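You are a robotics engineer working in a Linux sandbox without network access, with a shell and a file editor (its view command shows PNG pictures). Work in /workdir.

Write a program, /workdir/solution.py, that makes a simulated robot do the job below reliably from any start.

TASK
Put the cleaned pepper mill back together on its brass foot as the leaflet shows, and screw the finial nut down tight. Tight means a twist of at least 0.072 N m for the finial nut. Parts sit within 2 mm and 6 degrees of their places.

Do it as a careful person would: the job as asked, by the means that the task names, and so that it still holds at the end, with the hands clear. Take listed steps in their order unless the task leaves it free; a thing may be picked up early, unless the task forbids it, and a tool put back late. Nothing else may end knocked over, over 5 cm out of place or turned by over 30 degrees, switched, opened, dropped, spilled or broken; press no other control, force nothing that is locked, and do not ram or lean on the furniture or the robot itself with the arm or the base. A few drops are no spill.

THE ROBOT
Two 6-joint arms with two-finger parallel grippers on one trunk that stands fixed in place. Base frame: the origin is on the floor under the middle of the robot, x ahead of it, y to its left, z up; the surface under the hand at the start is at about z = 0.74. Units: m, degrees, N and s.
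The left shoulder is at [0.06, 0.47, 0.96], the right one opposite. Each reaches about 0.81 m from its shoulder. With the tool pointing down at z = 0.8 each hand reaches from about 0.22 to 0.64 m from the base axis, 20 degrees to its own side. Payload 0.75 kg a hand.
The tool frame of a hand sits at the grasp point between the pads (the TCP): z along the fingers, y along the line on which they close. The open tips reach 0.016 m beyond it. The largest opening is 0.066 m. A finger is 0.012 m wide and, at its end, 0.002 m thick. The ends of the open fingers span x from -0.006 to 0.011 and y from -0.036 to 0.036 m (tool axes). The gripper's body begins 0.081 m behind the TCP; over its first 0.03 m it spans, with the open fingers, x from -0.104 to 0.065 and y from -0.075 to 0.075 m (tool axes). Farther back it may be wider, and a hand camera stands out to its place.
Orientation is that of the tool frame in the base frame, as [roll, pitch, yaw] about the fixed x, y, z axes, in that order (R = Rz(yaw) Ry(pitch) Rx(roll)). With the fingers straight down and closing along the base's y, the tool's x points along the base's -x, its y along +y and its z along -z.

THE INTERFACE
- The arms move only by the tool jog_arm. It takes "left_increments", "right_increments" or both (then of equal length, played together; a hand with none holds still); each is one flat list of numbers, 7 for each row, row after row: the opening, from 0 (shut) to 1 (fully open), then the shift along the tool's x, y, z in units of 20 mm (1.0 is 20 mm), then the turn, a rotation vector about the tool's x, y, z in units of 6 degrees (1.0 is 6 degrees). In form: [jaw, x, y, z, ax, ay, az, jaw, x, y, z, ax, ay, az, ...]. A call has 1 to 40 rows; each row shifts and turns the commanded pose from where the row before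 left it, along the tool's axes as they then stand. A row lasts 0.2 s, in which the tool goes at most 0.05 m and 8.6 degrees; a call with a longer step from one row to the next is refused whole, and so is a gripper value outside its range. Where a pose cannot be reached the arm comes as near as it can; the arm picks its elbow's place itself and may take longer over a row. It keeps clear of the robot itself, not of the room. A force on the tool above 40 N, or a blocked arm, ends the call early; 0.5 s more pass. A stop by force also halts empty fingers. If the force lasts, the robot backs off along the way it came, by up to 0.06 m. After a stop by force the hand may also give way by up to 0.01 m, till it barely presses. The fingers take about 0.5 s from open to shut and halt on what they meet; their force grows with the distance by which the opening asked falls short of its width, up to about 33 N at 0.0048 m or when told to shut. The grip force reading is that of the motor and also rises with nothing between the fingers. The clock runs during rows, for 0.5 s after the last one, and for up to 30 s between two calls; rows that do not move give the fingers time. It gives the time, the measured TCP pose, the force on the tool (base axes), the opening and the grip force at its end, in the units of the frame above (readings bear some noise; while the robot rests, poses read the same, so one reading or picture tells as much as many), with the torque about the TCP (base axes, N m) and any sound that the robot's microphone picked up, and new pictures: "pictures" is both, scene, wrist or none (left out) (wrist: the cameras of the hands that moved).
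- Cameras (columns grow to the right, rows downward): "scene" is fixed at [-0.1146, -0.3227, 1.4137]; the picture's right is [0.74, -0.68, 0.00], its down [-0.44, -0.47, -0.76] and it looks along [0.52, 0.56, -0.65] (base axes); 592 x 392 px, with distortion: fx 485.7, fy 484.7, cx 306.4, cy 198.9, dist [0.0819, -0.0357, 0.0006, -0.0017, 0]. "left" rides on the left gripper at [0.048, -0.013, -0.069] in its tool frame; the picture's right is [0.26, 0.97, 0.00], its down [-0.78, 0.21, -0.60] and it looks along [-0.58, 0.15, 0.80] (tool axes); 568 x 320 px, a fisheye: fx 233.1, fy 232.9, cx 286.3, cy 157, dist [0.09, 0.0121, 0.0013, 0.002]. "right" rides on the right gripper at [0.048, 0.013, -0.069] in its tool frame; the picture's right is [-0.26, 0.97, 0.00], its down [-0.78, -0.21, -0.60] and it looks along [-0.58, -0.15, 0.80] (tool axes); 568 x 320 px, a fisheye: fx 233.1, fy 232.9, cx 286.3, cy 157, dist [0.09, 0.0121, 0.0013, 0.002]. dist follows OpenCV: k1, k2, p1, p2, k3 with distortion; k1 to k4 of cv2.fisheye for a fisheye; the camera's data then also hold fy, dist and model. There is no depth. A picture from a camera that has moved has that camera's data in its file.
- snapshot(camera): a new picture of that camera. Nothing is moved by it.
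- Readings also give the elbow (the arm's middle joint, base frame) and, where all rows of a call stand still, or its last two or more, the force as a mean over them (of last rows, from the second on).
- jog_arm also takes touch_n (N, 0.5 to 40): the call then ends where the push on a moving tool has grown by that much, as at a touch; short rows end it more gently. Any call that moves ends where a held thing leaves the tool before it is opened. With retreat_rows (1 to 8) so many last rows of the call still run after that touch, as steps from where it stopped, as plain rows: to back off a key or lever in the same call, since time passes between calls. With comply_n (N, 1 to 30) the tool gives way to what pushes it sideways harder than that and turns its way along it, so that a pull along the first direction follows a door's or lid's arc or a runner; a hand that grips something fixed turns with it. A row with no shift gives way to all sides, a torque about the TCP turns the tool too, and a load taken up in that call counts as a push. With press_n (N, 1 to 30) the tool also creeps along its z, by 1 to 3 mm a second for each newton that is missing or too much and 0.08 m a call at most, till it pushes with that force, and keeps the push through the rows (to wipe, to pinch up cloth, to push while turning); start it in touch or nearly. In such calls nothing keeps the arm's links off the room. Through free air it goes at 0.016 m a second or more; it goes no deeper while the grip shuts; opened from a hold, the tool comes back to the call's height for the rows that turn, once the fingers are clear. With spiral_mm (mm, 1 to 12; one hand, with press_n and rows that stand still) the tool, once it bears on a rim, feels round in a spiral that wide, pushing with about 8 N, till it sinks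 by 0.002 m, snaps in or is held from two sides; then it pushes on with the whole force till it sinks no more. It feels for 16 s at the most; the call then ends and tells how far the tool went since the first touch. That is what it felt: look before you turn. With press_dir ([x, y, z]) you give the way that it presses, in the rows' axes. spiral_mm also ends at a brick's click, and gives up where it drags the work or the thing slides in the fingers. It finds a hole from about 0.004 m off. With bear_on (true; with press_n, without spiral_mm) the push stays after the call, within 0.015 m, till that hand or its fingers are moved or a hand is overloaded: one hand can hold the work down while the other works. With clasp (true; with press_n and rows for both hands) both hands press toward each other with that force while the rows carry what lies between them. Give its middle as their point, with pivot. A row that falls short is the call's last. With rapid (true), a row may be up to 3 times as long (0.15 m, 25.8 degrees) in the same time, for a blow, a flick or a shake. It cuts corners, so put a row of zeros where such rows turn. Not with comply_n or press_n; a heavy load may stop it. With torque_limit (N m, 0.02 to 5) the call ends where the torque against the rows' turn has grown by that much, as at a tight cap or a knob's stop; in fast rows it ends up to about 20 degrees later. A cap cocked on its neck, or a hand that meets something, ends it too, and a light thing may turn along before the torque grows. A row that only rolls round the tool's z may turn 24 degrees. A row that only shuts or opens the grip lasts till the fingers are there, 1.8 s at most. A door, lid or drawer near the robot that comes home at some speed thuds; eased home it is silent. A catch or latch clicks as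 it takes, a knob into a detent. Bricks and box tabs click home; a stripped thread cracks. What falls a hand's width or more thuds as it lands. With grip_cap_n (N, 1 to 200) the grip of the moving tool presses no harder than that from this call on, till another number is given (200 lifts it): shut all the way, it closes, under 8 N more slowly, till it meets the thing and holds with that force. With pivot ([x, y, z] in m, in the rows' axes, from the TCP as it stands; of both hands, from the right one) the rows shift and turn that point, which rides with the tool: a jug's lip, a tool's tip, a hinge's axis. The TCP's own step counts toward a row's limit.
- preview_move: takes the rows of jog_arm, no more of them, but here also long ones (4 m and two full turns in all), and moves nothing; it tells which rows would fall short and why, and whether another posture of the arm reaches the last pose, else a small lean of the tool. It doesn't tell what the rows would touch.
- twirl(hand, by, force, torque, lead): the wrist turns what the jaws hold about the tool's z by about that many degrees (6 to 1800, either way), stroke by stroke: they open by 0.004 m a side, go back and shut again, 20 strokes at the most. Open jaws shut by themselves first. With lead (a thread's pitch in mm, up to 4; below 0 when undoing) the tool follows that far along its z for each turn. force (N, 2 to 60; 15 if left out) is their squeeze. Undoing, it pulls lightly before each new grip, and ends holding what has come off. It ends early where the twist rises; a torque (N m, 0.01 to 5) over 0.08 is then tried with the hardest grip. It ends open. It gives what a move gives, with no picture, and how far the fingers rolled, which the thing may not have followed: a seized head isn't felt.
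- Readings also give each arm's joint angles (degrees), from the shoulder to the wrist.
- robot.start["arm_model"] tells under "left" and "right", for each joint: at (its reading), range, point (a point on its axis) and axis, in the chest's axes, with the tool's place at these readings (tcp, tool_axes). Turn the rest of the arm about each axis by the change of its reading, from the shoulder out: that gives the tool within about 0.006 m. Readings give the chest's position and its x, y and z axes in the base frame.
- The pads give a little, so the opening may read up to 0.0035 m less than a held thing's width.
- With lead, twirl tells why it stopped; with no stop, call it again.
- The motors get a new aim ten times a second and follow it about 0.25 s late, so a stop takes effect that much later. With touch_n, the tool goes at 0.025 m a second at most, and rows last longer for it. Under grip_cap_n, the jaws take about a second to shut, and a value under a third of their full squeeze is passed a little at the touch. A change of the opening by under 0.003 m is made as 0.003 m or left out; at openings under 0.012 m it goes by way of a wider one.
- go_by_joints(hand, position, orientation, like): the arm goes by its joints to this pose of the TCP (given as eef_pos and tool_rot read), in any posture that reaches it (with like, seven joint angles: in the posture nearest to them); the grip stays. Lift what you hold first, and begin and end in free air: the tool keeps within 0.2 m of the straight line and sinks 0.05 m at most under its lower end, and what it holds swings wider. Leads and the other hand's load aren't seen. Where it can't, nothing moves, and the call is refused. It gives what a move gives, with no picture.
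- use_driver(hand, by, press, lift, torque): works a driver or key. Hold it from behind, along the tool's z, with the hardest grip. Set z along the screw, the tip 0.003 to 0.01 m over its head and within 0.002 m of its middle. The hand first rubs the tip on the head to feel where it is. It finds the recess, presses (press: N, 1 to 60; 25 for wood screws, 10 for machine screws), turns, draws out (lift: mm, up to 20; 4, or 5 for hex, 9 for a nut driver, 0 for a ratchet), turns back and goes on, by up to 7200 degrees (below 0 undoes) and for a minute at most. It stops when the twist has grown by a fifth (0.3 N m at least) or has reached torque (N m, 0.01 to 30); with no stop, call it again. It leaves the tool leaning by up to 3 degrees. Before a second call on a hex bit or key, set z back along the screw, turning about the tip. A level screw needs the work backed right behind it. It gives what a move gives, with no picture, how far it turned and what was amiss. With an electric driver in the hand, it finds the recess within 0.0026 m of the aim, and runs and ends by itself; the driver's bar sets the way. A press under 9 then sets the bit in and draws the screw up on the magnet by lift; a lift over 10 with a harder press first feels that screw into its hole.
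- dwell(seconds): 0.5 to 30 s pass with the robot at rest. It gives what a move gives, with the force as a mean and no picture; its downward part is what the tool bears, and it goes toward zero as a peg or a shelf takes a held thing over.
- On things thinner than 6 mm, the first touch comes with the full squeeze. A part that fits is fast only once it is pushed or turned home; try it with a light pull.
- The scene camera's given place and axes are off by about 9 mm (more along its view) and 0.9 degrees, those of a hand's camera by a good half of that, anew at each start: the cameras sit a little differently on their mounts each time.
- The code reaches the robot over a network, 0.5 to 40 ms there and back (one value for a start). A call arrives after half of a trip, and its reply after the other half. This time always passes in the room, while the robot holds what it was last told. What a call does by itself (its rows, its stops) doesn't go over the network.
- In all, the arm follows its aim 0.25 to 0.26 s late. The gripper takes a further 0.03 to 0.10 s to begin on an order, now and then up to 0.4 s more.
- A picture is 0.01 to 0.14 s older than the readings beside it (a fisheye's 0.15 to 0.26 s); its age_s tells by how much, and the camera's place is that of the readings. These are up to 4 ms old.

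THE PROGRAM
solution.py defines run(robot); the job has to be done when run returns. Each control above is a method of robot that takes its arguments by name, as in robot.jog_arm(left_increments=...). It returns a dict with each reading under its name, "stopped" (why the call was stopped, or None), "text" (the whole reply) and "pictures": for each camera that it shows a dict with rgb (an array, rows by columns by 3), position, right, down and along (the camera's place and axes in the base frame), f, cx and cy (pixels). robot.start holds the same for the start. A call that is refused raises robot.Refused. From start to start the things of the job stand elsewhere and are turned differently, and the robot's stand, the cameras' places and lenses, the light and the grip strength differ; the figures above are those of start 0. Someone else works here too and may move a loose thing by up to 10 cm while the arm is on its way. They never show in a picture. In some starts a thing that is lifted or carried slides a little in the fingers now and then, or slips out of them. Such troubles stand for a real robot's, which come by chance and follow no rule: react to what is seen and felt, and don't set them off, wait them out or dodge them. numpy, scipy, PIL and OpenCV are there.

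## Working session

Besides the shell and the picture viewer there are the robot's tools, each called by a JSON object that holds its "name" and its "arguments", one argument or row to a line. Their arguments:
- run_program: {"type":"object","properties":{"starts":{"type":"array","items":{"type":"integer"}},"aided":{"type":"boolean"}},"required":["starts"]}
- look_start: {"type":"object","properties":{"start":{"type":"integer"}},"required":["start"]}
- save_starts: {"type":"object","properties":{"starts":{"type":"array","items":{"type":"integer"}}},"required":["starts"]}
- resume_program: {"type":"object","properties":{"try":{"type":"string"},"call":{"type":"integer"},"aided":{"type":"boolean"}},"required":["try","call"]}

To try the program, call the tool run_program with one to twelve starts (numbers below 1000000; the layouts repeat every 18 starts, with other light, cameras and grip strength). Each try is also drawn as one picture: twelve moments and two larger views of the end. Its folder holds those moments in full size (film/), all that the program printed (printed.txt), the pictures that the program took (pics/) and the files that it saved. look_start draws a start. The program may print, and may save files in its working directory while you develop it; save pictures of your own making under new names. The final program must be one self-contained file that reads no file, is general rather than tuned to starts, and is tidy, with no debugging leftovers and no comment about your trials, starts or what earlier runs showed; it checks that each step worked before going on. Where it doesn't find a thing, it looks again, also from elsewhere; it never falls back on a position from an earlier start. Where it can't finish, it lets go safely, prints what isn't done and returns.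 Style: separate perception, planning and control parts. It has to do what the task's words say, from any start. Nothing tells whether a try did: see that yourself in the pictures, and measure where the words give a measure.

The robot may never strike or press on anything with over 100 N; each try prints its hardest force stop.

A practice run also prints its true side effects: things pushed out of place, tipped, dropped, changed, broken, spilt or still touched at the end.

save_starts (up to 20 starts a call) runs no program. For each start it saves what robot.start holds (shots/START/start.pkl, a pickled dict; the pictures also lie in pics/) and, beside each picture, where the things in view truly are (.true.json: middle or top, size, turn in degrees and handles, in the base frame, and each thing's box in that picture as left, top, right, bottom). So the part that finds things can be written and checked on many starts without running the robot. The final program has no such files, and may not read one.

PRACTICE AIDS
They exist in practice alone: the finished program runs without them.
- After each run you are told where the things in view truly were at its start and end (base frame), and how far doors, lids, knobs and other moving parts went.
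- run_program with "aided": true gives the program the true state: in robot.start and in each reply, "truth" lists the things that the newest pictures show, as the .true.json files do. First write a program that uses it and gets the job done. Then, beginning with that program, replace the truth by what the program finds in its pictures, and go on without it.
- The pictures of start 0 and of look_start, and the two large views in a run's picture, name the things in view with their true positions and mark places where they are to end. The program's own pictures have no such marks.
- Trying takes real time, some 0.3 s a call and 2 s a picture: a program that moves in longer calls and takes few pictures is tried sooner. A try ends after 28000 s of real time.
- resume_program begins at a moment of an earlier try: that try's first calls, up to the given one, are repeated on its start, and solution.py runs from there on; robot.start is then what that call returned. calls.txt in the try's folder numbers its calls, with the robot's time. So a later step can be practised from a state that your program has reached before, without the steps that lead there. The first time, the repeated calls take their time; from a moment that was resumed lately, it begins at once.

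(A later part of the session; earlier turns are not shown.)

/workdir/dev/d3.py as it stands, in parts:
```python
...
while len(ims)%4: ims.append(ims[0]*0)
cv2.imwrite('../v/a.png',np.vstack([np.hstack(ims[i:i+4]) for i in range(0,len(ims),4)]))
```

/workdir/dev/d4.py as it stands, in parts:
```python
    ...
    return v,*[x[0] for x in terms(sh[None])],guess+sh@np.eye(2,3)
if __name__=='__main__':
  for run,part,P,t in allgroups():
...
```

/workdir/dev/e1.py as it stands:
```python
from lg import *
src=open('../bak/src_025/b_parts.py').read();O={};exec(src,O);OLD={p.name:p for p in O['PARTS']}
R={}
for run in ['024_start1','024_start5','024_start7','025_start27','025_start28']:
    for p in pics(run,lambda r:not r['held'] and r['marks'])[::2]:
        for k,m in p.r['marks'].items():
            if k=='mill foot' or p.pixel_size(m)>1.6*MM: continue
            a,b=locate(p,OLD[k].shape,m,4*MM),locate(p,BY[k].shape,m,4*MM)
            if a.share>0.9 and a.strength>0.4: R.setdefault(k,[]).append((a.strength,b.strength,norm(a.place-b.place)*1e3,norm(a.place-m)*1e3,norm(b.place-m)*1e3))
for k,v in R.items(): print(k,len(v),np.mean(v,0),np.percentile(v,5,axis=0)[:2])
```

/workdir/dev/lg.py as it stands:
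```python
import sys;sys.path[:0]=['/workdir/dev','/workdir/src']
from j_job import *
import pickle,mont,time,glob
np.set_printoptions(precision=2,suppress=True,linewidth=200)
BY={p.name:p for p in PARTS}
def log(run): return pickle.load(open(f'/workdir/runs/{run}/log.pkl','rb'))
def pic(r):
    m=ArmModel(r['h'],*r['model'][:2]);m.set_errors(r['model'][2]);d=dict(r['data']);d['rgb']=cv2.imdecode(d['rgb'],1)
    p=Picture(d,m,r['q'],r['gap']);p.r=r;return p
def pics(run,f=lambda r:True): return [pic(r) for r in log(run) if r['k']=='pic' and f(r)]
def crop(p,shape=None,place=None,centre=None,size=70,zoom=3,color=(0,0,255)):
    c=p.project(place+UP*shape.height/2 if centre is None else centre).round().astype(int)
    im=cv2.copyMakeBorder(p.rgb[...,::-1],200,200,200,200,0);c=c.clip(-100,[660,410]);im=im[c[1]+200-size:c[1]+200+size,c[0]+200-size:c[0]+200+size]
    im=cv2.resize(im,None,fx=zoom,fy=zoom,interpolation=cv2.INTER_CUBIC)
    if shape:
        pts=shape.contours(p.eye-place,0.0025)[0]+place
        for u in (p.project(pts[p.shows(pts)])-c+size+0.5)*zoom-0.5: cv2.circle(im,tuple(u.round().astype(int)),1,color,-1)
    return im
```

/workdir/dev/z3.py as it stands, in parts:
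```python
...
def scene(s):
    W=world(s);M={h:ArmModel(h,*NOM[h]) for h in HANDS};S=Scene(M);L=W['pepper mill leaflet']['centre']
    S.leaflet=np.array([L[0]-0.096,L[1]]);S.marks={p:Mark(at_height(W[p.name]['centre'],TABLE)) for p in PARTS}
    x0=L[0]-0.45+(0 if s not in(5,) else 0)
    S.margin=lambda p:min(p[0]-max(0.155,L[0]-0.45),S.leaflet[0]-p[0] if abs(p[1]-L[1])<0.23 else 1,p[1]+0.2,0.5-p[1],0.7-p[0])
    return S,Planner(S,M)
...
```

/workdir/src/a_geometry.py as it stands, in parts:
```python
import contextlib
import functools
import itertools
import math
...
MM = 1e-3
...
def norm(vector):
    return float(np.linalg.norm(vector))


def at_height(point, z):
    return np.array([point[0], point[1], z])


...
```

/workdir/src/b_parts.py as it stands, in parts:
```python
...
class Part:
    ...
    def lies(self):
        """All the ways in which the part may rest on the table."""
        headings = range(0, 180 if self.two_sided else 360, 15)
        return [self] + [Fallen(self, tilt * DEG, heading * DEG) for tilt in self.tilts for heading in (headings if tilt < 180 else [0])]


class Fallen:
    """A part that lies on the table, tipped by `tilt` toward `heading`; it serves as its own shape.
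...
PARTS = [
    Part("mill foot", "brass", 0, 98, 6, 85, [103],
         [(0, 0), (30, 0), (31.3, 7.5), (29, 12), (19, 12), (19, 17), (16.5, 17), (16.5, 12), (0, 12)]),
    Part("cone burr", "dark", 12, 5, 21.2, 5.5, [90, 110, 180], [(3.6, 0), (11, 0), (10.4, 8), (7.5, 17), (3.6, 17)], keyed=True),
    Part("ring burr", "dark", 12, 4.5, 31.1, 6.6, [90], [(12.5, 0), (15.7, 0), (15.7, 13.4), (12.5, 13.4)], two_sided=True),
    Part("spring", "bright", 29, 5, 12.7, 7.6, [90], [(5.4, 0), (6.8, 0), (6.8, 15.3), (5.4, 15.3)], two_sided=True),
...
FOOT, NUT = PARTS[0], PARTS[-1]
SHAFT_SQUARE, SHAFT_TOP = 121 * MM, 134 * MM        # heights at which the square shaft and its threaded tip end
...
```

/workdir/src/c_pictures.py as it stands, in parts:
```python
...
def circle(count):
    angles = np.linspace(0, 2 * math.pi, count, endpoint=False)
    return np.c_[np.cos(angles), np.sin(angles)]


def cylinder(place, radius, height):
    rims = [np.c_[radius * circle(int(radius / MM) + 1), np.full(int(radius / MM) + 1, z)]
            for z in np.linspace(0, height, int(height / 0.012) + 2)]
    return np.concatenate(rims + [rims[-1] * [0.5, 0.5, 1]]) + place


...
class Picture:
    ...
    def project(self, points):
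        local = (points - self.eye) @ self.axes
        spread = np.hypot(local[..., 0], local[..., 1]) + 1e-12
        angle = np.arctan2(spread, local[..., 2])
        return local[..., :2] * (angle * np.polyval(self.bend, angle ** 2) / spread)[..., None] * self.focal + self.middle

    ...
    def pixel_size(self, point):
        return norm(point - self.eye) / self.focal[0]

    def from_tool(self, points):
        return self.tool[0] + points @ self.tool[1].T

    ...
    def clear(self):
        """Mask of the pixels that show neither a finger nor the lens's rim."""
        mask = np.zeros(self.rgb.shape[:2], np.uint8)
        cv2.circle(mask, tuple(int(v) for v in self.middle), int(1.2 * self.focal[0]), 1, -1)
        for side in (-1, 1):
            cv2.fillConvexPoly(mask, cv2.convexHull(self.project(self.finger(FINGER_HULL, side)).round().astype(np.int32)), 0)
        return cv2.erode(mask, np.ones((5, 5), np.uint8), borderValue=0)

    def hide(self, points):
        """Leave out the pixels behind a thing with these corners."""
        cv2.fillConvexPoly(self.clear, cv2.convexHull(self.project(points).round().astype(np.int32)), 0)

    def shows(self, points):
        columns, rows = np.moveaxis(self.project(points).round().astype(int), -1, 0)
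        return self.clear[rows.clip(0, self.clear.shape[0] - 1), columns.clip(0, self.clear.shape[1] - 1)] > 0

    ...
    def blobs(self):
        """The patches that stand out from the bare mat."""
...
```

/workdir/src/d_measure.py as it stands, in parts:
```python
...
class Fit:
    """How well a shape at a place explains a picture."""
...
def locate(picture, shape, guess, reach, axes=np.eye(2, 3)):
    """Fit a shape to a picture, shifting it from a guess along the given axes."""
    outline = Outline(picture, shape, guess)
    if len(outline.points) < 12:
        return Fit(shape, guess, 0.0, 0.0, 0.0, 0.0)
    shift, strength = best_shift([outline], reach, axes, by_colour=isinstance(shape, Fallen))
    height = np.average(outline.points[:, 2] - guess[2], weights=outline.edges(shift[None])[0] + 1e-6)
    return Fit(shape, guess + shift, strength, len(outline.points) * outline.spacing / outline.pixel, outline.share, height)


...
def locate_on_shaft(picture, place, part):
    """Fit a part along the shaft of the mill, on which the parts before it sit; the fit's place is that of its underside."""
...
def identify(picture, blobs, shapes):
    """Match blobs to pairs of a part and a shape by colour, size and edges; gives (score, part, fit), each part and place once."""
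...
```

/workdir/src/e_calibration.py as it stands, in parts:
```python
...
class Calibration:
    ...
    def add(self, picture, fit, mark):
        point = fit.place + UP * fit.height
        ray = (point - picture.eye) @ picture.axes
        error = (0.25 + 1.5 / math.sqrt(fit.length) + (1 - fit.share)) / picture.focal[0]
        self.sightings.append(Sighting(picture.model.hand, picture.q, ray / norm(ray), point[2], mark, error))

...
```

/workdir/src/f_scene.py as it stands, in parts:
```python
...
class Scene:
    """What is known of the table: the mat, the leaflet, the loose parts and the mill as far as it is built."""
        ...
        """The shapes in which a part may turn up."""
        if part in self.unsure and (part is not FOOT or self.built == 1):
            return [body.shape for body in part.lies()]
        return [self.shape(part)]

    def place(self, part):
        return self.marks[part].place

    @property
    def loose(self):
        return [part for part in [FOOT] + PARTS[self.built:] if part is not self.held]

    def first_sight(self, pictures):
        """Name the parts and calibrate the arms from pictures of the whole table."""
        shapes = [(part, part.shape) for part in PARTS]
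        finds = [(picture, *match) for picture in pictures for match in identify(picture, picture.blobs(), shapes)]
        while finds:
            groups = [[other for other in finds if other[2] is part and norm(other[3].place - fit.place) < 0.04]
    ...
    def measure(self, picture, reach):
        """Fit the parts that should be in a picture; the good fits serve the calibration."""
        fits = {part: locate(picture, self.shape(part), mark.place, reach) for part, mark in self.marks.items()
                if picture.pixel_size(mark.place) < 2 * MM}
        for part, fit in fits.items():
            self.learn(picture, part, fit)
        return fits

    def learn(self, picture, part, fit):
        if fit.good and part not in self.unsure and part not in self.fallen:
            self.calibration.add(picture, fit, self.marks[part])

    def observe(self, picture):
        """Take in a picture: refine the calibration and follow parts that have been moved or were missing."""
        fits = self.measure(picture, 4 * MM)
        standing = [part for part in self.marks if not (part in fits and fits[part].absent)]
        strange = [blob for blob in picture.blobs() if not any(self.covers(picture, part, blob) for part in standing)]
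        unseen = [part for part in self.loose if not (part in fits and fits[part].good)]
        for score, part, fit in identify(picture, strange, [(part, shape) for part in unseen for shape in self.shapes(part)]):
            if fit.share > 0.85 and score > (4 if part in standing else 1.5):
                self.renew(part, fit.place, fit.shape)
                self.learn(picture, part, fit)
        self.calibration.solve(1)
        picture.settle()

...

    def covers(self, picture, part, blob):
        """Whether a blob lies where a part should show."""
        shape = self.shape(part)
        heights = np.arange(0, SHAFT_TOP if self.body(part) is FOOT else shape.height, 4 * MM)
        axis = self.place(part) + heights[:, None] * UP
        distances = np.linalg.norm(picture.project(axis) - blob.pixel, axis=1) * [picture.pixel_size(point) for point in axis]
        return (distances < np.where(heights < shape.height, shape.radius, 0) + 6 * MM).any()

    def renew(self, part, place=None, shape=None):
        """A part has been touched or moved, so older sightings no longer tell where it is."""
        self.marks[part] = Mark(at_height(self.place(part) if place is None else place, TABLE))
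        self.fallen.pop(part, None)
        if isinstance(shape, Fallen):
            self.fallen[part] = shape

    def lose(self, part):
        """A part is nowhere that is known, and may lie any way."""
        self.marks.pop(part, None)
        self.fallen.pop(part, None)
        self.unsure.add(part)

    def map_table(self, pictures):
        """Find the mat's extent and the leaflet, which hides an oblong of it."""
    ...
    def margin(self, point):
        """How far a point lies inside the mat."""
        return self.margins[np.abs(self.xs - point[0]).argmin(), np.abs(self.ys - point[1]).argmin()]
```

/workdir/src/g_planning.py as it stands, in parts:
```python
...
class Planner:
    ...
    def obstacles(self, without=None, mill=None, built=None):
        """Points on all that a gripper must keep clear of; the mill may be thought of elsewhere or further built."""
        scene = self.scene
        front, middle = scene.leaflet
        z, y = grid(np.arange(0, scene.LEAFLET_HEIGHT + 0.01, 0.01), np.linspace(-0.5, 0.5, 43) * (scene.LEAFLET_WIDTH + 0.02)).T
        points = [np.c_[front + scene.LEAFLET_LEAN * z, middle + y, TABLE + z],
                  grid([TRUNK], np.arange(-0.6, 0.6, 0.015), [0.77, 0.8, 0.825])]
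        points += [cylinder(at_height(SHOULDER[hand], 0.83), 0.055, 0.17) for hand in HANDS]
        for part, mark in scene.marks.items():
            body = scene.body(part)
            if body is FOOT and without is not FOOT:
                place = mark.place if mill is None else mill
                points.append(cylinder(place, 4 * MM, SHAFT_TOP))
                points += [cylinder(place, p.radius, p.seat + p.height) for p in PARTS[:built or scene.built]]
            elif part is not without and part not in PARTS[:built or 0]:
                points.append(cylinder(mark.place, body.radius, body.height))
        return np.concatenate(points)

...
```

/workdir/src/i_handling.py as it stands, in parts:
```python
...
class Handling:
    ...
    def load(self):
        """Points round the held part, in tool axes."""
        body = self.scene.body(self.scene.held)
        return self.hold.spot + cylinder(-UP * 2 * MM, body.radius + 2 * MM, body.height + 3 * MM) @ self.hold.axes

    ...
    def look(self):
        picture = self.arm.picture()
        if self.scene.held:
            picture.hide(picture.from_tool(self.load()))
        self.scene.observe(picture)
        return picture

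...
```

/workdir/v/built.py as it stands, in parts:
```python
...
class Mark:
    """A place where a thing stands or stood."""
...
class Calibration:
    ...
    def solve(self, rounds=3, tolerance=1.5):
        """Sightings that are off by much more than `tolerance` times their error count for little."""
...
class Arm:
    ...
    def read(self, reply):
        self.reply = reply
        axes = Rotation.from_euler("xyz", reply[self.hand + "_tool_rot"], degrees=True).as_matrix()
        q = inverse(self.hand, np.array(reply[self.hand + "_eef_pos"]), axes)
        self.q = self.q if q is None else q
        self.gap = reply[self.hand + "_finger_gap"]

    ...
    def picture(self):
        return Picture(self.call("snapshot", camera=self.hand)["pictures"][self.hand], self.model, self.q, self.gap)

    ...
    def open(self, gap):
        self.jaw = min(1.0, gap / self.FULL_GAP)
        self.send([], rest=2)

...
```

```bash
cd /workdir/dev; sed -i "s/'025_start27','025_start28'/'024_start8'/" e1.py; python e1.py; cat > e2.py <<'E'
from lg import *
R={};Q={}
def rise(p,place,part):
    f=locate_on_shaft(p,place,part);return (f.place[2]-TABLE-part.seat)*1e3,f.strength
for run in sys.argv[1:]:
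    for p in pics(run,lambda r:r['w'].endswith('inspect/look')):
        n=p.r['built']
        if n>10: n=10
        R.setdefault(PARTS[n].name,[]).append('%5.1f(%.2f)'%rise(p,p.r['marks']['mill foot'],PARTS[n]))
        if n<10: Q.setdefault(PARTS[n+1].name,[]).append('%5.1f(%.2f)'%rise(p,p.r['marks']['mill foot'],PARTS[n+1]))
for k,v in R.items(): print(k.ljust(13),*v);print('  absent'.ljust(13),*Q.get(k,[]))
E
python e2.py 024_start1 024_start5 024_start7 024_start8;  grep -h "rise" ../runs/024_start*/trace.txt | awk '{$1="";$2="";$3="";print}' | sort | tr '\n' ';'
```

```text
short barrel 11 [0.8  0.81 0.13 1.   0.93] [0.6 0.6]
ring burr 11 [0.88 0.87 0.18 0.59 0.53] [0.64 0.61]
cone burr 4 [0.61 0.62 0.05 1.13 1.12] [0.57 0.58]
shaft guide 11 [1.24 1.24 0.   0.58 0.58] [1.14 1.14]
spring 13 [0.75 0.75 0.   1.5  1.5 ] [0.58 0.58]
brass band 12 [0.82 0.82 0.36 0.85 0.73] [0.75 0.74]
mill head 9 [0.78 0.77 0.33 0.82 0.8 ] [0.59 0.58]
tall barrel 8 [0.75 0.74 0.25 0.58 0.65] [0.54 0.57]
drive plate 11 [0.79 0.79 0.   1.02 1.02] [0.53 0.53]
finial nut 22 [0.8  0.75 0.71 1.02 1.15] [0.68 0.65]
cone burr      -1.2(0.57)  -3.3(0.56)  -1.6(0.57)   0.1(0.50)
  absent     
ring burr      -0.4(0.75)  -0.9(0.89)   0.9(1.20)   0.3(0.82)
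  absent       -4.7(0.45)  -9.4(0.69)  -9.4(0.65)  -8.0(0.55)
spring         -2.2(0.67)  -0.4(0.79)  -1.2(0.74)   0.5(0.70)
  absent       -1.8(0.43)  -1.4(0.44)  -0.8(0.53)   1.6(0.23)
shaft guide     0.4(1.13)  -0.7(0.97)  -0.1(1.05)  -0.3(1.12)  -0.2(0.83)
  absent      -10.0(0.41)  -8.3(0.42) -11.2(0.33)  -9.0(0.33)
tall barrel    -1.4(0.63)  -0.5(0.80)  -1.0(0.74)  -0.4(0.65)
  absent       -2.0(0.38)  -6.1(0.56)  -6.6(0.51)  -6.5(0.46)  -9.4(0.42)
brass band     -1.3(1.01)   0.0(1.00)   1.8(1.08)  -1.1(0.78)
  absent        0.5(0.45)  -0.2(0.53)  -0.4(0.46)   0.1(0.41)
short barrel   -0.9(0.82)  -1.0(0.96)   0.4(1.05)  -1.1(0.77)
  absent       -1.1(0.34)  -0.9(0.35)  -1.4(0.35)  -2.2(0.28)
drive plate     0.6(0.70)   1.7(0.84)   1.7(1.09)   1.4(0.85)
  absent        5.1(0.37)   4.7(0.40)   5.8(0.40)   5.5(0.34)
mill head      -0.0(0.74)   0.5(0.83)   1.5(0.70)   1.2(0.62)
  absent       -0.9(0.30)  -4.3(0.38)  -2.1(0.46)  -2.8(0.30)
finial nut      2.9(0.80)  -0.6(0.75)   3.6(0.72)  -0.9(0.71)   3.3(0.83)  -1.4(0.79)   3.8(0.71)  -0.5(0.68)
  absent        9.5(0.29)   4.2(0.29)  10.2(0.21)   3.1(0.16)
   brass band -1.0 1.00;   brass band -1.5 0.80;   brass band 0.1 1.00;   brass band 0.6 1.07;   cone burr -0.2 0.49;   cone burr -1.2 0.56;   cone burr -1.3 0.58;   cone burr -2.9 0.55;   drive plate 0.6 0.59;   drive plate 1.4 0.83;   drive plate 1.6 0.86;   drive plate 1.9 1.09;   finial nut -0.6 0.87;   finial nut -0.7 0.75;   finial nut 0.0 0.75;   finial nut 0.3 0.74;   finial nut 3.3 0.83;   finial nut 3.8 0.78;   finial nut 4.7 0.73;   finial nut 4.8 0.75;   mill head 0.1 0.87;   mill head 0.2 0.78;   mill head 0.5 0.62;   mill head 1.7 0.76;   ring burr -0.4 0.93;   ring burr 0.5 0.86;   ring burr 0.5 0.86;   ring burr 1.1 1.28;   shaft guide -0.1 0.83;   shaft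 guide -0.2 1.06;   shaft guide 1.3 1.11;   shaft guide 1.5 1.09;   shaft guide 4.4 1.09;   short barrel -0.7 0.80;   short barrel -1.9 0.93;   short barrel -5.5 0.72;   short barrel 0.6 1.11;   spring -0.6 0.79;   spring -1.2 0.75;   spring -2.0 0.67;   spring 0.2 0.69;   tall barrel -0.4 0.81;   tall barrel -0.6 0.77;   tall barrel -0.8 0.68;   tall barrel -1.0 0.65;
```

```bash
cd /workdir/dev; cat > e3.py <<'E'
from lg import *
R={};ims=[];T=[]
for run in sorted(glob.glob('/workdir/runs/02[378]_*')):
    run=run.split('/')[-1];seen=set()
    for r in log(run):
        if r['k']!='pic' or not r['marks']: continue
        for k,t in r['truth'].items():
            if k not in BY or t['tilt']<30 or r['held']==k or t['centre'][2]>0.775: continue
            p=pic(r);c=np.array(t['centre']);part=BY[k]
            if not p.shows(c+circle(8)@np.eye(2,3)*(part.radius+0.005)).all() or p.pixel_size(c)>1.6*MM: continue
            key=(k,tuple(c.round(2)),tuple((p.eye*20).round()))
            if key in seen: continue
            seen.add(key)
            bl=[b for b in p.blobs() if norm(b.pixel-p.project(c))*p.pixel_size(c)<part.radius+0.012]
            t0=time.time();m=identify(p,bl,[(part,b.shape) for b in part.lies()]);T.append(time.time()-t0)
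            ok=m and m[0][0]>1.5 and m[0][2].share>0.85
            R.setdefault(k,[]).append(('%.0f'%(norm((m[0][2].place-c)[:2])*1e3) if ok else '-(%d,%s,px%.1f)'%(len(bl),m and '%.1f'%m[0][0],p.pixel_size(c)*1e3)))
            if not ok: print(k,t['tilt'],[(b.colour,round(b.radius*1e3)) for b in bl],['%.2f'%max(locate(p,x.shape,at_height(c,TABLE),8*MM).strength for x in part.lies())])
for k,v in R.items(): print(k,*v)
print(np.mean(T),np.max(T))
E
python e3.py
```

```text
finial nut 87 [(array([ 0.29,  0.49, -0.16], dtype=float32), 11)] ['0.60']
spring 90 [] ['0.83']
shaft guide 176 [(array([ 0.09,  0.05, -0.26], dtype=float32), 36)] ['1.28']
spring 90 [(array([ 0.12, -0.07, -0.02], dtype=float32), 21)] ['0.77']
spring 90 [(array([ 0.12, -0.01, -0.36], dtype=float32), 19)] ['0.74']
spring 90 [] ['0.80']
spring 90 [] ['0.61']
spring 90 [] ['0.96']
spring 90 [] ['0.83']
spring 90 [] ['0.92']
spring 90 [] ['0.65']
spring 90 [(array([ 0.04, -0.03, -0.28], dtype=float32), 10)] ['0.67']
spring 90 [] ['0.65']
ring burr 180 [(array([ 0.04, -0.03, -0.93], dtype=float32), 15), (array([-0.01,  0.01, -0.12], dtype=float32), 2)] ['0.62']
spring 90 [] ['0.78']
spring 90 [] ['0.71']
spring 90 [] ['0.53']
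spring 90 [] ['0.54']
short barrel 83 [(array([ 0.32,  0.  , -0.34], dtype=float32), 24), (array([ 0.01, -0.01, -0.22], dtype=float32), 2)] ['0.46']
tall barrel 96 [(array([ 0.4 ,  0.08, -0.85], dtype=float32), 32)] ['0.52']
ring burr 90 [(array([ 0.1 , -0.11, -0.05], dtype=float32), 13), (array([-0.01, -0.01, -0.19], dtype=float32), 3)] ['0.78']
ring burr 90 [(array([ 0.09, -0.1 , -0.07], dtype=float32), 14), (array([ 0.  , -0.01, -0.28], dtype=float32), 3), (array([ 0.01, -0.  , -0.34], dtype=float32), 3)] ['0.74']
ring burr 90 [(array([ 0.12, -0.11, -0.38], dtype=float32), 13)] ['0.76']
spring 90 [(array([ 0.12, -0.1 ,  0.01], dtype=float32), 7)] ['0.77']
spring 90 [(array([ 0.04, -0.03, -0.29], dtype=float32), 10)] ['0.64']
spring 90 [(array([ 0.1 , -0.1 ,  0.03], dtype=float32), 6), (array([ 0.11, -0.11, -0.1 ], dtype=float32), 5), (array([ 0.  ,  0.  , -0.13], dtype=float32), 3)] ['0.65']
spring 90 [(array([-0.01,  0.03, -0.41], dtype=float32), 11)] ['1.02']
spring 90 [(array([ 0.02, -0.02, -0.26], dtype=float32), 11)] ['0.66']
tall barrel 96 [(array([ 0.48,  0.16, -1.13], dtype=float32), 30)] ['0.72']
tall barrel 96 [(array([ 0.51,  0.17, -1.25], dtype=float32), 31)] ['0.61']
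spring 90 [] ['0.97']
spring 90 [(array([-0.  ,  0.04, -0.38], dtype=float32), 10)] ['1.19']
ring burr 90 [(array([ 0.1 , -0.09,  0.03], dtype=float32), 12), (array([-0.01,  0.  , -0.1 ], dtype=float32), 3), (array([ 0.  , -0.  , -0.11], dtype=float32), 2), (array([-0. ,  0. , -0.1], dtype=float32), 2), (array([-0.  , -0.  , -0.11], dtype=float32), 2)] ['0.65']
ring burr 90 [(array([ 0.11, -0.1 ,  0.06], dtype=float32), 10), (array([ 0.13, -0.09,  0.15], dtype=float32), 10), (array([-0.01,  0.01, -0.1 ], dtype=float32), 2), (array([-0.01,  0.01, -0.11], dtype=float32), 2), (array([ 0.  , -0.  , -0.09], dtype=float32), 1)] ['0.58']
ring burr 90 [] ['0.73']
cone burr 90 [(array([ 0.08, -0.12, -0.15], dtype=float32), 11), (array([ 0.  , -0.02,  0.02], dtype=float32), 2), (array([-0.  , -0.  , -0.12], dtype=float32), 2), (array([-0.  ,  0.  , -0.16], dtype=float32), 2), (array([-0.  , -0.  , -0.13], dtype=float32), 2)] ['0.72']
spring 90 [(array([ 0.04, -0.03, -0.32], dtype=float32), 11)] ['0.65']
spring 90 [(array([ 0.05, -0.04, -0.23], dtype=float32), 12)] ['0.66']
spring 90 [(array([ 0.08, -0.05, -0.27], dtype=float32), 8), (array([-0.  ,  0.  , -0.08], dtype=float32), 2)] ['0.55']
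spring 90 [(array([ 0.08, -0.07, -0.12], dtype=float32), 6)] ['0.58']
cone burr 110 [(array([ 0.11, -0.15,  0.02], dtype=float32), 8), (array([-0.02, -0.01, -0.48], dtype=float32), 3)] ['0.56']
tall barrel 96 [(array([ 0.44,  0.1 , -0.84], dtype=float32), 31)] ['0.71']
tall barrel 96 [(array([ 0.46,  0.13, -0.99], dtype=float32), 32)] ['0.67']
mill head 180 [(array([ 0.46,  0.16, -1.1 ], dtype=float32), 32)] ['0.99']
ring burr 90 [(array([ 0.03, -0.01, -0.35], dtype=float32), 14)] ['0.59']
ring burr 90 [(array([ 0.1 , -0.09, -0.31], dtype=float32), 15), (array([-0.  , -0.  , -0.15], dtype=float32), 3), (array([ 0.  , -0.01, -0.09], dtype=float32), 2)] ['0.71']
ring burr 90 [(array([ 0.12, -0.07, -0.1 ], dtype=float32), 10), (array([ 0.  , -0.  , -0.16], dtype=float32), 4), (array([ 0.  , -0.  , -0.15], dtype=float32), 3), (array([-0.  , -0.  , -0.14], dtype=float32), 3), (array([-0.  , -0.  , -0.06], dtype=float32), 3), (array([-0.  , -0.  , -0.02], dtype=float32), 2)] ['0.64']
finial nut 4 4 3 3 4 5 -(1,0.1,px0.6) 3 3 2 3 2 2 1 3 13 14 14 14 13 14 16 15 17 17 2 1 1 1 1 2 1 2 1 2 2 8 6 7 6 7
cone burr 5 2 3 2 4 2 2 7 3 3 3 -(5,[],px0.4) 2 4 3 3 4 -(2,[],px0.4)
ring burr 3 2 2 2 2 2 2 2 -(2,1.3,px0.6) -(2,[],px0.7) -(3,0.8,px0.7) -(1,1.2,px0.7) 10 10 2 2 -(5,[],px0.6) -(5,[],px0.4) 1 1 1 1 0 2 0 0 -(0,[],px1.5) 1 4 2 -(1,1.1,px0.7) 7 -(3,1.4,px0.7) -(6,[],px0.6) 6 8 6 7 4 8 10 6 6
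spring -(0,[],px1.3) -(1,1.4,px0.6) -(1,0.8,px0.5) 2 -(0,[],px1.0) -(0,[],px1.3) -(0,[],px1.3) -(0,[],px1.3) 22 -(0,[],px1.5) 19 -(0,[],px0.7) 8 -(1,1.4,px0.7) -(0,[],px0.7) 2 -(0,[],px0.6) -(0,[],px1.5) -(0,[],px0.6) -(0,[],px0.6) -(1,3.9,px0.5) -(1,1.4,px0.7) 5 4 -(3,1.2,px0.6) 5 -(1,[],px1.1) -(1,0.8,px1.3) 6 5 6 5 -(0,[],px0.9) 5 7 -(1,[],px1.2) 6 -(1,1.1,px0.6) 2 3 -(1,1.0,px0.6) -(2,[],px0.4) 5 5 4 5 4 -(1,1.1,px0.4)
shaft guide -(1,[],px1.3) 3 2 1 3 2 1 9 2 2 2 2 2 2 7 7 7 6 7 5 3 3 3 4 3 4 3 3 3 6 5 5 5 7
short barrel 8 8 8 8 7 9 7 8 8 12 11 13 12 -(2,4.5,px0.4) 3 3 3 2 2 2 2 1 2 2 6 6 10 6 6
tall barrel 16 -(1,1.1,px0.8) 17 5 5 3 -(1,[],px0.6) -(1,[],px0.5) 5 5 4 -(1,1.4,px0.6) -(1,[],px0.4)
brass band 8 6 8 7 7 7 7 2 3 2 2 3 2 1 2 4 3 4 4 4 4 5 4 6 4 4
drive plate 5 5 4 4 4 3 5 4 4 4
mill head 4 4 4 5 5 5 5 5 5 0 1 1 -(1,[],px0.6) 1 2 1 2 1 2 2 1 2 2
0.12708663856774047 0.47950267791748047
```

```bash
cd /workdir/dev; cat > e4.py <<'E'
from lg import *
R={};ims=[];T=[];N=0
SH={part:[(part,b.shape) for b in part.lies()] for part in PARTS}
for run in sorted(glob.glob('/workdir/runs/02[478]_*')):
    run=run.split('/')[-1];L=[r for r in log(run) if r['k']=='pic']
    first=[r for r in L if r['marks']][0]
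    for r in [r for r in L if r['w']=='survey' and r['gap']>0.06]:
        last=[x for x in L if x['h']==r['h'] and x['marks']][:1]
        if not last: continue
        r['model']=last[0]['model'];p=pic(r);S=Scene({});S.marks={BY[k]:Mark(v) for k,v in first['marks'].items()}
        if len(S.marks)<11: continue
        N+=1
        strange=[b for b in p.blobs() if not any(S.covers(p,part,b) for part in S.marks)]
        for part in PARTS[1:]:
            m=identify(p,strange,SH[part])
            if m and m[0][2].share>0.85:
                R.setdefault(part.name,[]).append(round(m[0][0],1))
                if m[0][0]>0.5: ims.append(cv2.putText(crop(p,m[0][2].shape,m[0][2].place,size=40,zoom=2),'%s %.1f'%(part.name[:8],m[0][0]),(3,14),0,0.5,(0,0,255)))
print(N)
for k,v in R.items(): print(k,sorted(v)[::-1])
ims=ims[:42]
while len(ims)%7: ims.append(ims[0]*0)
cv2.imwrite('../v/a.png',np.vstack([np.hstack(ims[i:i+7]) for i in range(0,len(ims),7)]))
E
time python e4.py
```

```text
148
cone burr [np.float64(2.6), np.float64(2.5), np.float64(1.9), np.float64(1.5), np.float64(1.5), np.float64(1.3), np.float64(0.9), np.float64(0.6), np.float64(0.6), np.float64(0.2), np.float64(0.0)]
spring [np.float64(3.6), np.float64(3.4), np.float64(2.7), np.float64(2.4), np.float64(2.3), np.float64(1.5), np.float64(1.3), np.float64(1.0), np.float64(0.2)]
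ring burr [np.float64(2.6), np.float64(2.3), np.float64(1.7), np.float64(1.4), np.float64(1.2), np.float64(1.2), np.float64(1.2), np.float64(1.0), np.float64(0.7), np.float64(0.5), np.float64(0.5), np.float64(0.4), np.float64(0.4), np.float64(0.0)]
brass band [np.float64(2.0), np.float64(1.6), np.float64(1.4), np.float64(1.3), np.float64(1.1), np.float64(1.0), np.float64(0.9), np.float64(0.9), np.float64(0.7), np.float64(0.7), np.float64(0.5), np.float64(0.5), np.float64(0.4), np.float64(0.4), np.float64(0.3), np.float64(0.2), np.float64(0.1), np.float64(0.0)]
mill head [np.float64(2.4), np.float64(2.2), np.float64(1.0), np.float64(0.3), np.float64(0.2), np.float64(0.1), np.float64(0.0)]
shaft guide [np.float64(2.7), np.float64(2.5), np.float64(1.5), np.float64(1.2), np.float64(0.9), np.float64(0.6), np.float64(0.4), np.float64(0.2), np.float64(0.1)]
finial nut [np.float64(3.1), np.float64(1.7), np.float64(1.3), np.float64(0.8), np.float64(0.7), np.float64(0.4), np.float64(0.3)]
short barrel [np.float64(3.1), np.float64(1.8), np.float64(0.3)]
tall barrel [np.float64(0.4)]
drive plate [np.float64(0.1)]
real	1m9.240s
user	1m21.573s
sys	0m0.328s
```

View /workdir/v/a.png

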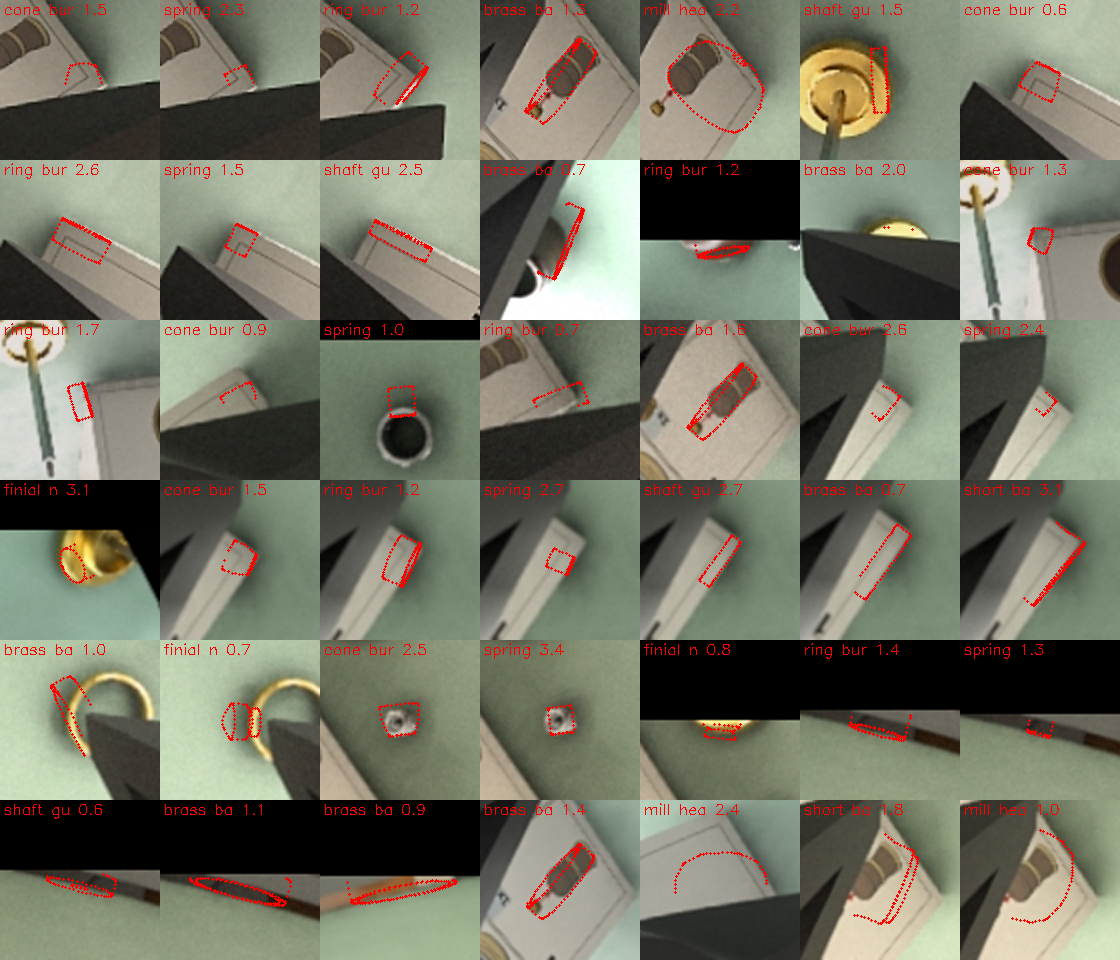

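```bash
cd /workdir/dev; python - <<'E'
s=open('../src/c_pictures.py').read()
s=s.replace('''    def hide(self, points):
        """Leave out the pixels behind a thing with these corners."""
        cv2.fillConvexPoly(self.clear, cv2.convexHull(self.project(points).round().astype(np.int32)), 0)
''','''    def without(self, things):
        """This picture less the pixels behind some convex things, each given by points round it."""
        rest = copy.copy(self)
        rest.clear = self.clear.copy()
        for points in things:
            if ((points - self.eye) @ self.axes[:, 2] > 0).all():
                cv2.fillConvexPoly(rest.clear, cv2.convexHull(self.project(points).round().astype(np.int32)), 0)
        return rest
''')
open('../src/c_pictures.py','w').write(s)
s=open('../src/a_geometry.py').read()
s=s.replace("import contextlib\n","import contextlib\nimport copy\n")
open('../src/a_geometry.py','w').write(s)
s=open('../src/i_handling.py').read()
s=s.replace("            picture.hide(picture.from_tool(self.load()))","            picture = picture.without([picture.from_tool(self.load())])")
open('../src/i_handling.py','w').write(s)
s=open('../src/f_scene.py').read()
a=s.index("        standing = [part for part in self.marks if");b=s.index("        self.calibration.solve(1)")
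s=s[:a]+'''        standing = {part: mark.place for part, mark in self.marks.items() if not (part in fits and fits[part].absent)}
        seen = {part: fit.place for part, fit in fits.items() if fit.good and part not in self.unsure}
        rest = picture.without(solid for part, place in (standing | seen).items() if part not in self.unsure
                               for solid in self.solids(part, place, 1.5 * MM if part in seen else 4 * MM))
        shapes = [(part, shape) for part in self.loose if part not in seen for shape in self.shapes(part)]
        for score, part, fit in identify(rest, rest.blobs(), shapes):
            doubtful = part in standing and norm(fit.place - standing[part]) > 0.04
            if fit.share > 0.8 and self.margin(fit.place) > 6 * MM and score > (4 if doubtful else 1):
                self.renew(part, fit.place, fit.shape)
                self.learn(picture, part, fit)
'''+s[b:]
a=s.index("    def covers(");b=s.index("    def renew(")
s=s[:a]+s[b:]
s=s.replace('''    @property
    def loose(self):''','''    def solids(self, part, place, margin=0.0, built=None):
        """Points round the convex pieces of a part at a place; the foot bears the mill, which may be thought further built."""
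        body = self.body(part)
        if body is not FOOT:
            return [cylinder(place, body.radius + margin, body.height + margin)]
        pieces = [(4 * MM, SHAFT_TOP)] + [(piece.radius, piece.seat + piece.height) for piece in PARTS[:built or self.built]]
        return [cylinder(place, radius + margin, height + margin) for radius, height in pieces]

    @property
    def loose(self):''')
open('../src/f_scene.py','w').write(s)
s=open('../src/g_planning.py').read()
a=s.index("            body = scene.body(part)\n            if body is FOOT and without");b=s.index("        return np.concatenate(points)")
s=s[:a]+'''            if part is not without and part not in PARTS[1:built or 0]:
                points += scene.solids(part, mill if part is FOOT and mill is not None else mark.place, built=built)
'''+s[b:]
open('../src/g_planning.py','w').write(s)
E
grep -n "obstacles(" ../src/*.py
cat > e5.py <<'E'
from lg import *
def scene_of(run):
    L=[r for r in log(run) if r['k']=='pic'];P=[]
    for r in [r for r in L if r['w']=='survey' and r['gap']>0.06]:
        last=[x for x in L if x['h']==r['h'] and x['marks']][:1]
        if last: r['model']=last[0]['model']
        P.append(pic(r))
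    S=Scene({});S.map_table(P);S.calibration.solve=lambda *a:0;S.calibration.add=lambda *a:0
    return S,L,P
def setup(S,r):
    S.marks={BY[k]:Mark(v) for k,v in r['marks'].items()};S.fallen={BY[k]:Fallen(BY[k],*v) for k,v in r.get('fallen',{}).items() if k in r['marks']};S.unsure=set();S.built=r['built']
if __name__=='__main__':
  R={};F={};ims=[];T=[];N=0
  for run in sorted(glob.glob('/workdir/runs/02[378]_*')):
    run=run.split('/')[-1];S,L,P=scene_of(run);seen=set()
    for r in L:
        if not r['marks'] or r['held']: continue
        for k,t in r['truth'].items():
            if k not in BY or t['tilt']<30 or t['centre'][2]>0.775: continue
            p=pic(r);c=np.array(t['centre']);part=BY[k]
            if not p.shows(c+circle(8)@np.eye(2,3)*(part.radius+0.005)).all() or p.pixel_size(c)>1.6*MM: continue
            key=(k,tuple(c.round(2)),tuple((p.eye*20).round()))
            if key in seen: continue
            seen.add(key);setup(S,r);S.lose(part);t0=time.time();S.observe(p);T.append(time.time()-t0)
            R.setdefault(k,[]).append('%.0f'%(norm((S.place(part)-c)[:2])*1e3) if part in S.marks else '-%.1f'%(p.pixel_size(c)*1e3))
    first=[r for r in L if r['marks']][0]
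    if len(first['marks'])<11 or run<'027': continue
    for p in P:
        if not [x for x in L if x['h']==p.r['h'] and x['marks']]: continue
        setup(S,first);fits=S.measure(p,4*MM);N+=1
        rest=p.without(s for part,m in S.marks.items() for s in S.solids(part,fits[part].place if part in fits and fits[part].good else m.place,1.5*MM if part in fits and fits[part].good else 4*MM));bl=rest.blobs()
        for part in PARTS[1:]:
            for sc,_,f in identify(rest,bl,[(part,b.shape) for b in part.lies()]):
                if f.share>0.8 and S.margin(f.place)>6*MM:
                    F.setdefault(part.name,[]).append('%.1f'%sc)
                    if sc>0.5: ims.append(cv2.putText(crop(p,f.shape,f.place,size=40,zoom=2),'%s %.1f'%(part.name[:8],sc),(3,14),0,0.5,(0,0,255)))
  for k,v in R.items(): print(k,*v)
  print(np.mean(T),np.max(T),N)
  for k,v in F.items(): print('false',k,*v)
  ims=ims[:28]
  while len(ims)%7: ims.append(ims[0]*0)
  cv2.imwrite('../v/a.png',np.vstack([np.hstack(ims[i:i+7]) for i in range(0,len(ims),7)]))
E
time python e5.py
```

```text
../src/g_planning.py:71:    def obstacles(self, without=None, mill=None, built=None):
../src/g_planning.py:148:        obstacles = self.obstacles(without=part) if obstacles is None else obstacles
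../src/g_planning.py:165:        place, obstacles, stances = self.scene.place(fallen.part), self.obstacles(without=fallen.part), []
../src/g_planning.py:186:        obstacles = self.obstacles(without=part)
../src/g_planning.py:199:        best = self.stance(held.hand, place, choices, opening(part), self.obstacles(without=part))
../src/g_planning.py:205:        obstacles, bearing = self.obstacles(without=FOOT), self.models[hand].polar(place)[0]
../src/g_planning.py:218:        bearing, obstacles, poses = self.models[hand].polar(place)[0], self.obstacles(), []
../src/g_planning.py:239:        takers = {part: {hand for hand in HANDS if self.grasp(part, mark.place, [hand], obstacles=self.obstacles(part, here + UP))}
../src/g_planning.py:303:        obstacles, ways = self.obstacles(), []
finial nut 4 4 3 3 4 5 -0.6 3 3 2 3 2 2 2 3 13 14 14 14 13 14 16 15 17 17 2 1 1 1 1 1 1 2 1 2 2 8 6 7 6 7
cone burr 5 2 3 2 4 3 2 7 3 2 3 -0.4 2 4 3 3 4 -0.4
ring burr 3 2 2 2 2 2 2 2 2 -0.7 9 9 9 5 2 2 -0.6 -0.4 1 1 1 1 0 2 0 0 -1.5 -1.4 4 9 10 7 6 -0.6 7 8 6 7 4 8 10 6 6
spring 4 -0.6 -0.5 2 2 -1.3 8 7 -1.3 9 8 337 8 2 -0.7 2 2 -1.5 -0.6 -0.6 -0.5 5 5 4 4 5 -1.1 -1.3 6 5 6 5 -0.9 5 7 196 6 3 1 3 -0.6 -0.4 5 5 4 5 4 5
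shaft guide -1.3 4 2 1 3 2 1 8 2 2 2 2 2 2 7 7 7 6 7 5 3 3 3 4 3 4 3 3 3 6 5 5 5 7
short barrel 8 8 8 8 7 8 7 8 8 12 11 13 12 12 3 3 3 2 2 2 3 1 2 2 6 6 10 6 6
tall barrel 16 14 17 5 5 3 -0.6 -0.5 5 5 4 5 -0.4
brass band 8 6 8 7 7 7 7 2 3 2 2 3 2 1 2 4 3 4 4 4 4 5 4 6 4 4
drive plate 5 5 4 4 4 3 5 4 4 4
mill head 4 4 4 5 5 5 5 5 5 0 1 1 -0.6 1 2 1 2 1 2 2 1 2
0.35206041873340876 1.9435741901397705 92
false cone burr 1.3 1.7 3.2 0.3 1.4 0.4 1.3 3.0 2.1 0.9 0.4 0.3 1.0 0.8 0.6 3.2 1.2 3.5 0.4 1.1 2.3 1.5 2.3 0.8 0.1 0.3 1.9 1.4 2.4 1.2 3.7 1.8 4.2 3.4 2.1 2.8
false ring burr 1.5 0.4 0.4 2.9 3.8 2.3 1.8 2.4 0.2 0.2 0.1 0.5 1.6 2.2 2.1 1.7 1.8 3.2 0.9 3.3 1.5 1.3 0.3 1.3 2.4 2.0 2.6 2.4 0.2 3.3 2.6
false spring 4.6 2.2 0.8 0.9 0.8 2.2 1.2 0.9 2.3 0.3 0.6 0.2 0.7
false shaft guide 0.2 0.9 0.3 1.1 0.6 1.7 1.3 1.8 0.9 0.8
false brass band 1.0 0.4 0.8 0.1 1.6 0.2 0.2 2.9 1.0
false finial nut 1.5 1.7
real	5m58.462s
user	6m34.815s
sys	0m0.438s
```

View /workdir/v/a.png

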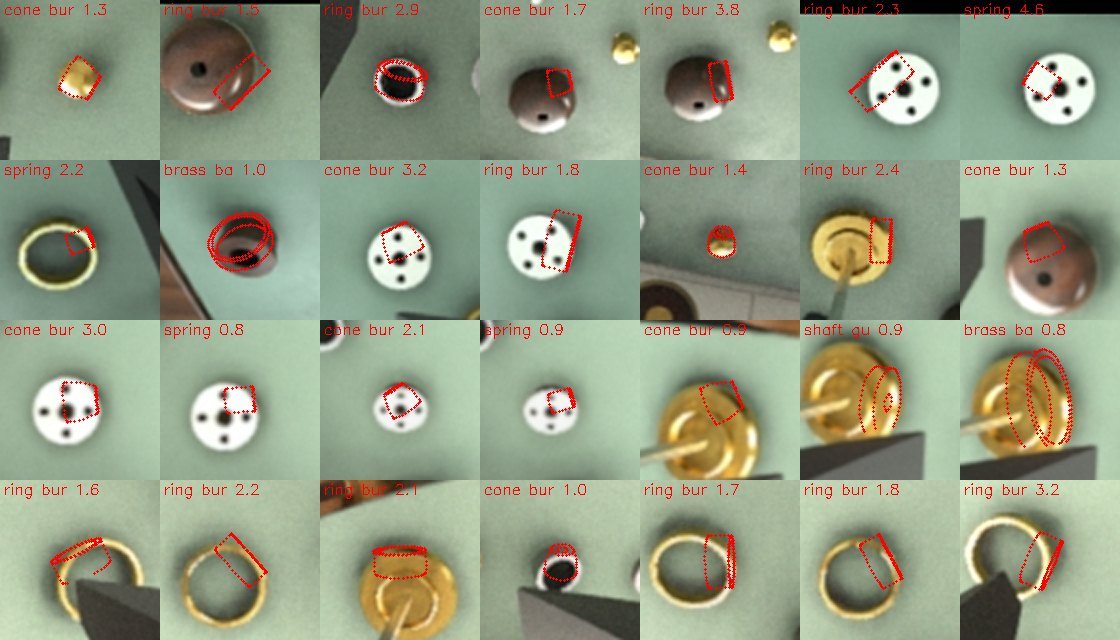

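```bash
cd /workdir/dev; python - <<'E'
s=open('../src/d_measure.py').read()
s=s.replace('''    return Fit(shape, guess + shift, strength, len(outline.points) * outline.spacing / outline.pixel, outline.share, height)
''','''    share = outline.share * picture.shows(outline.points + shift).mean()
    return Fit(shape, guess + shift, strength, len(outline.points) * outline.spacing / outline.pixel, share, height)
''')
open('../src/d_measure.py','w').write(s)
s=open('e5.py').read()
s=s.replace("if k not in BY or t['tilt']<30","if k not in ('spring','ring burr','cone burr') or t['tilt']<30").replace("for part in PARTS[1:]:","for part in PARTS[1:4]+[NUT]:")
open('e5.py','w').write(s)
E
time python e5.py
```

```text
cone burr 5 2 3 2 4 3 2 7 3 2 3 -0.4 2 4 3 3 4 -0.4
ring burr 3 2 2 2 2 2 2 2 2 -0.7 9 9 9 5 2 2 -0.6 -0.4 1 1 1 1 0 2 0 0 -1.5 -1.4 4 9 10 7 6 -0.6 7 8 6 7 4 8 10 6 6
spring 4 -0.6 -0.5 2 -1.0 -1.3 6 1 -1.3 9 8 -0.7 -0.7 2 -0.7 2 2 -1.5 -0.6 -0.6 -0.5 5 5 4 4 5 -1.1 -1.3 6 5 6 5 -0.9 5 7 -1.2 6 3 1 3 -0.6 -0.4 5 5 4 5 4 5
0.3859076893657719 1.9018337726593018 92Traceback (most recent call last):
  File "/workdir/dev/e5.py", line 42, in <module>
    cv2.imwrite('../v/a.png',np.vstack([np.hstack(ims[i:i+7]) for i in range(0,len(ims),7)]))
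                             ~~~~~~~~~^^^^^^^^^^^^^^^^^^^^^^^^^^^^^^^^^^^^^^^^^^^^^^^^^^^^^^
    return _nx.concatenate(arrs, 0, dtype=dtype, casting=casting)
           ~~~~~~~~~~~~~~~^^^^^^^^^^^^^^^^^^^^^^^^^^^^^^^^^^^^^^^
ValueError: need at least one array to concatenate

real	4m0.426s
user	4m19.135s
sys	0m0.268s
```

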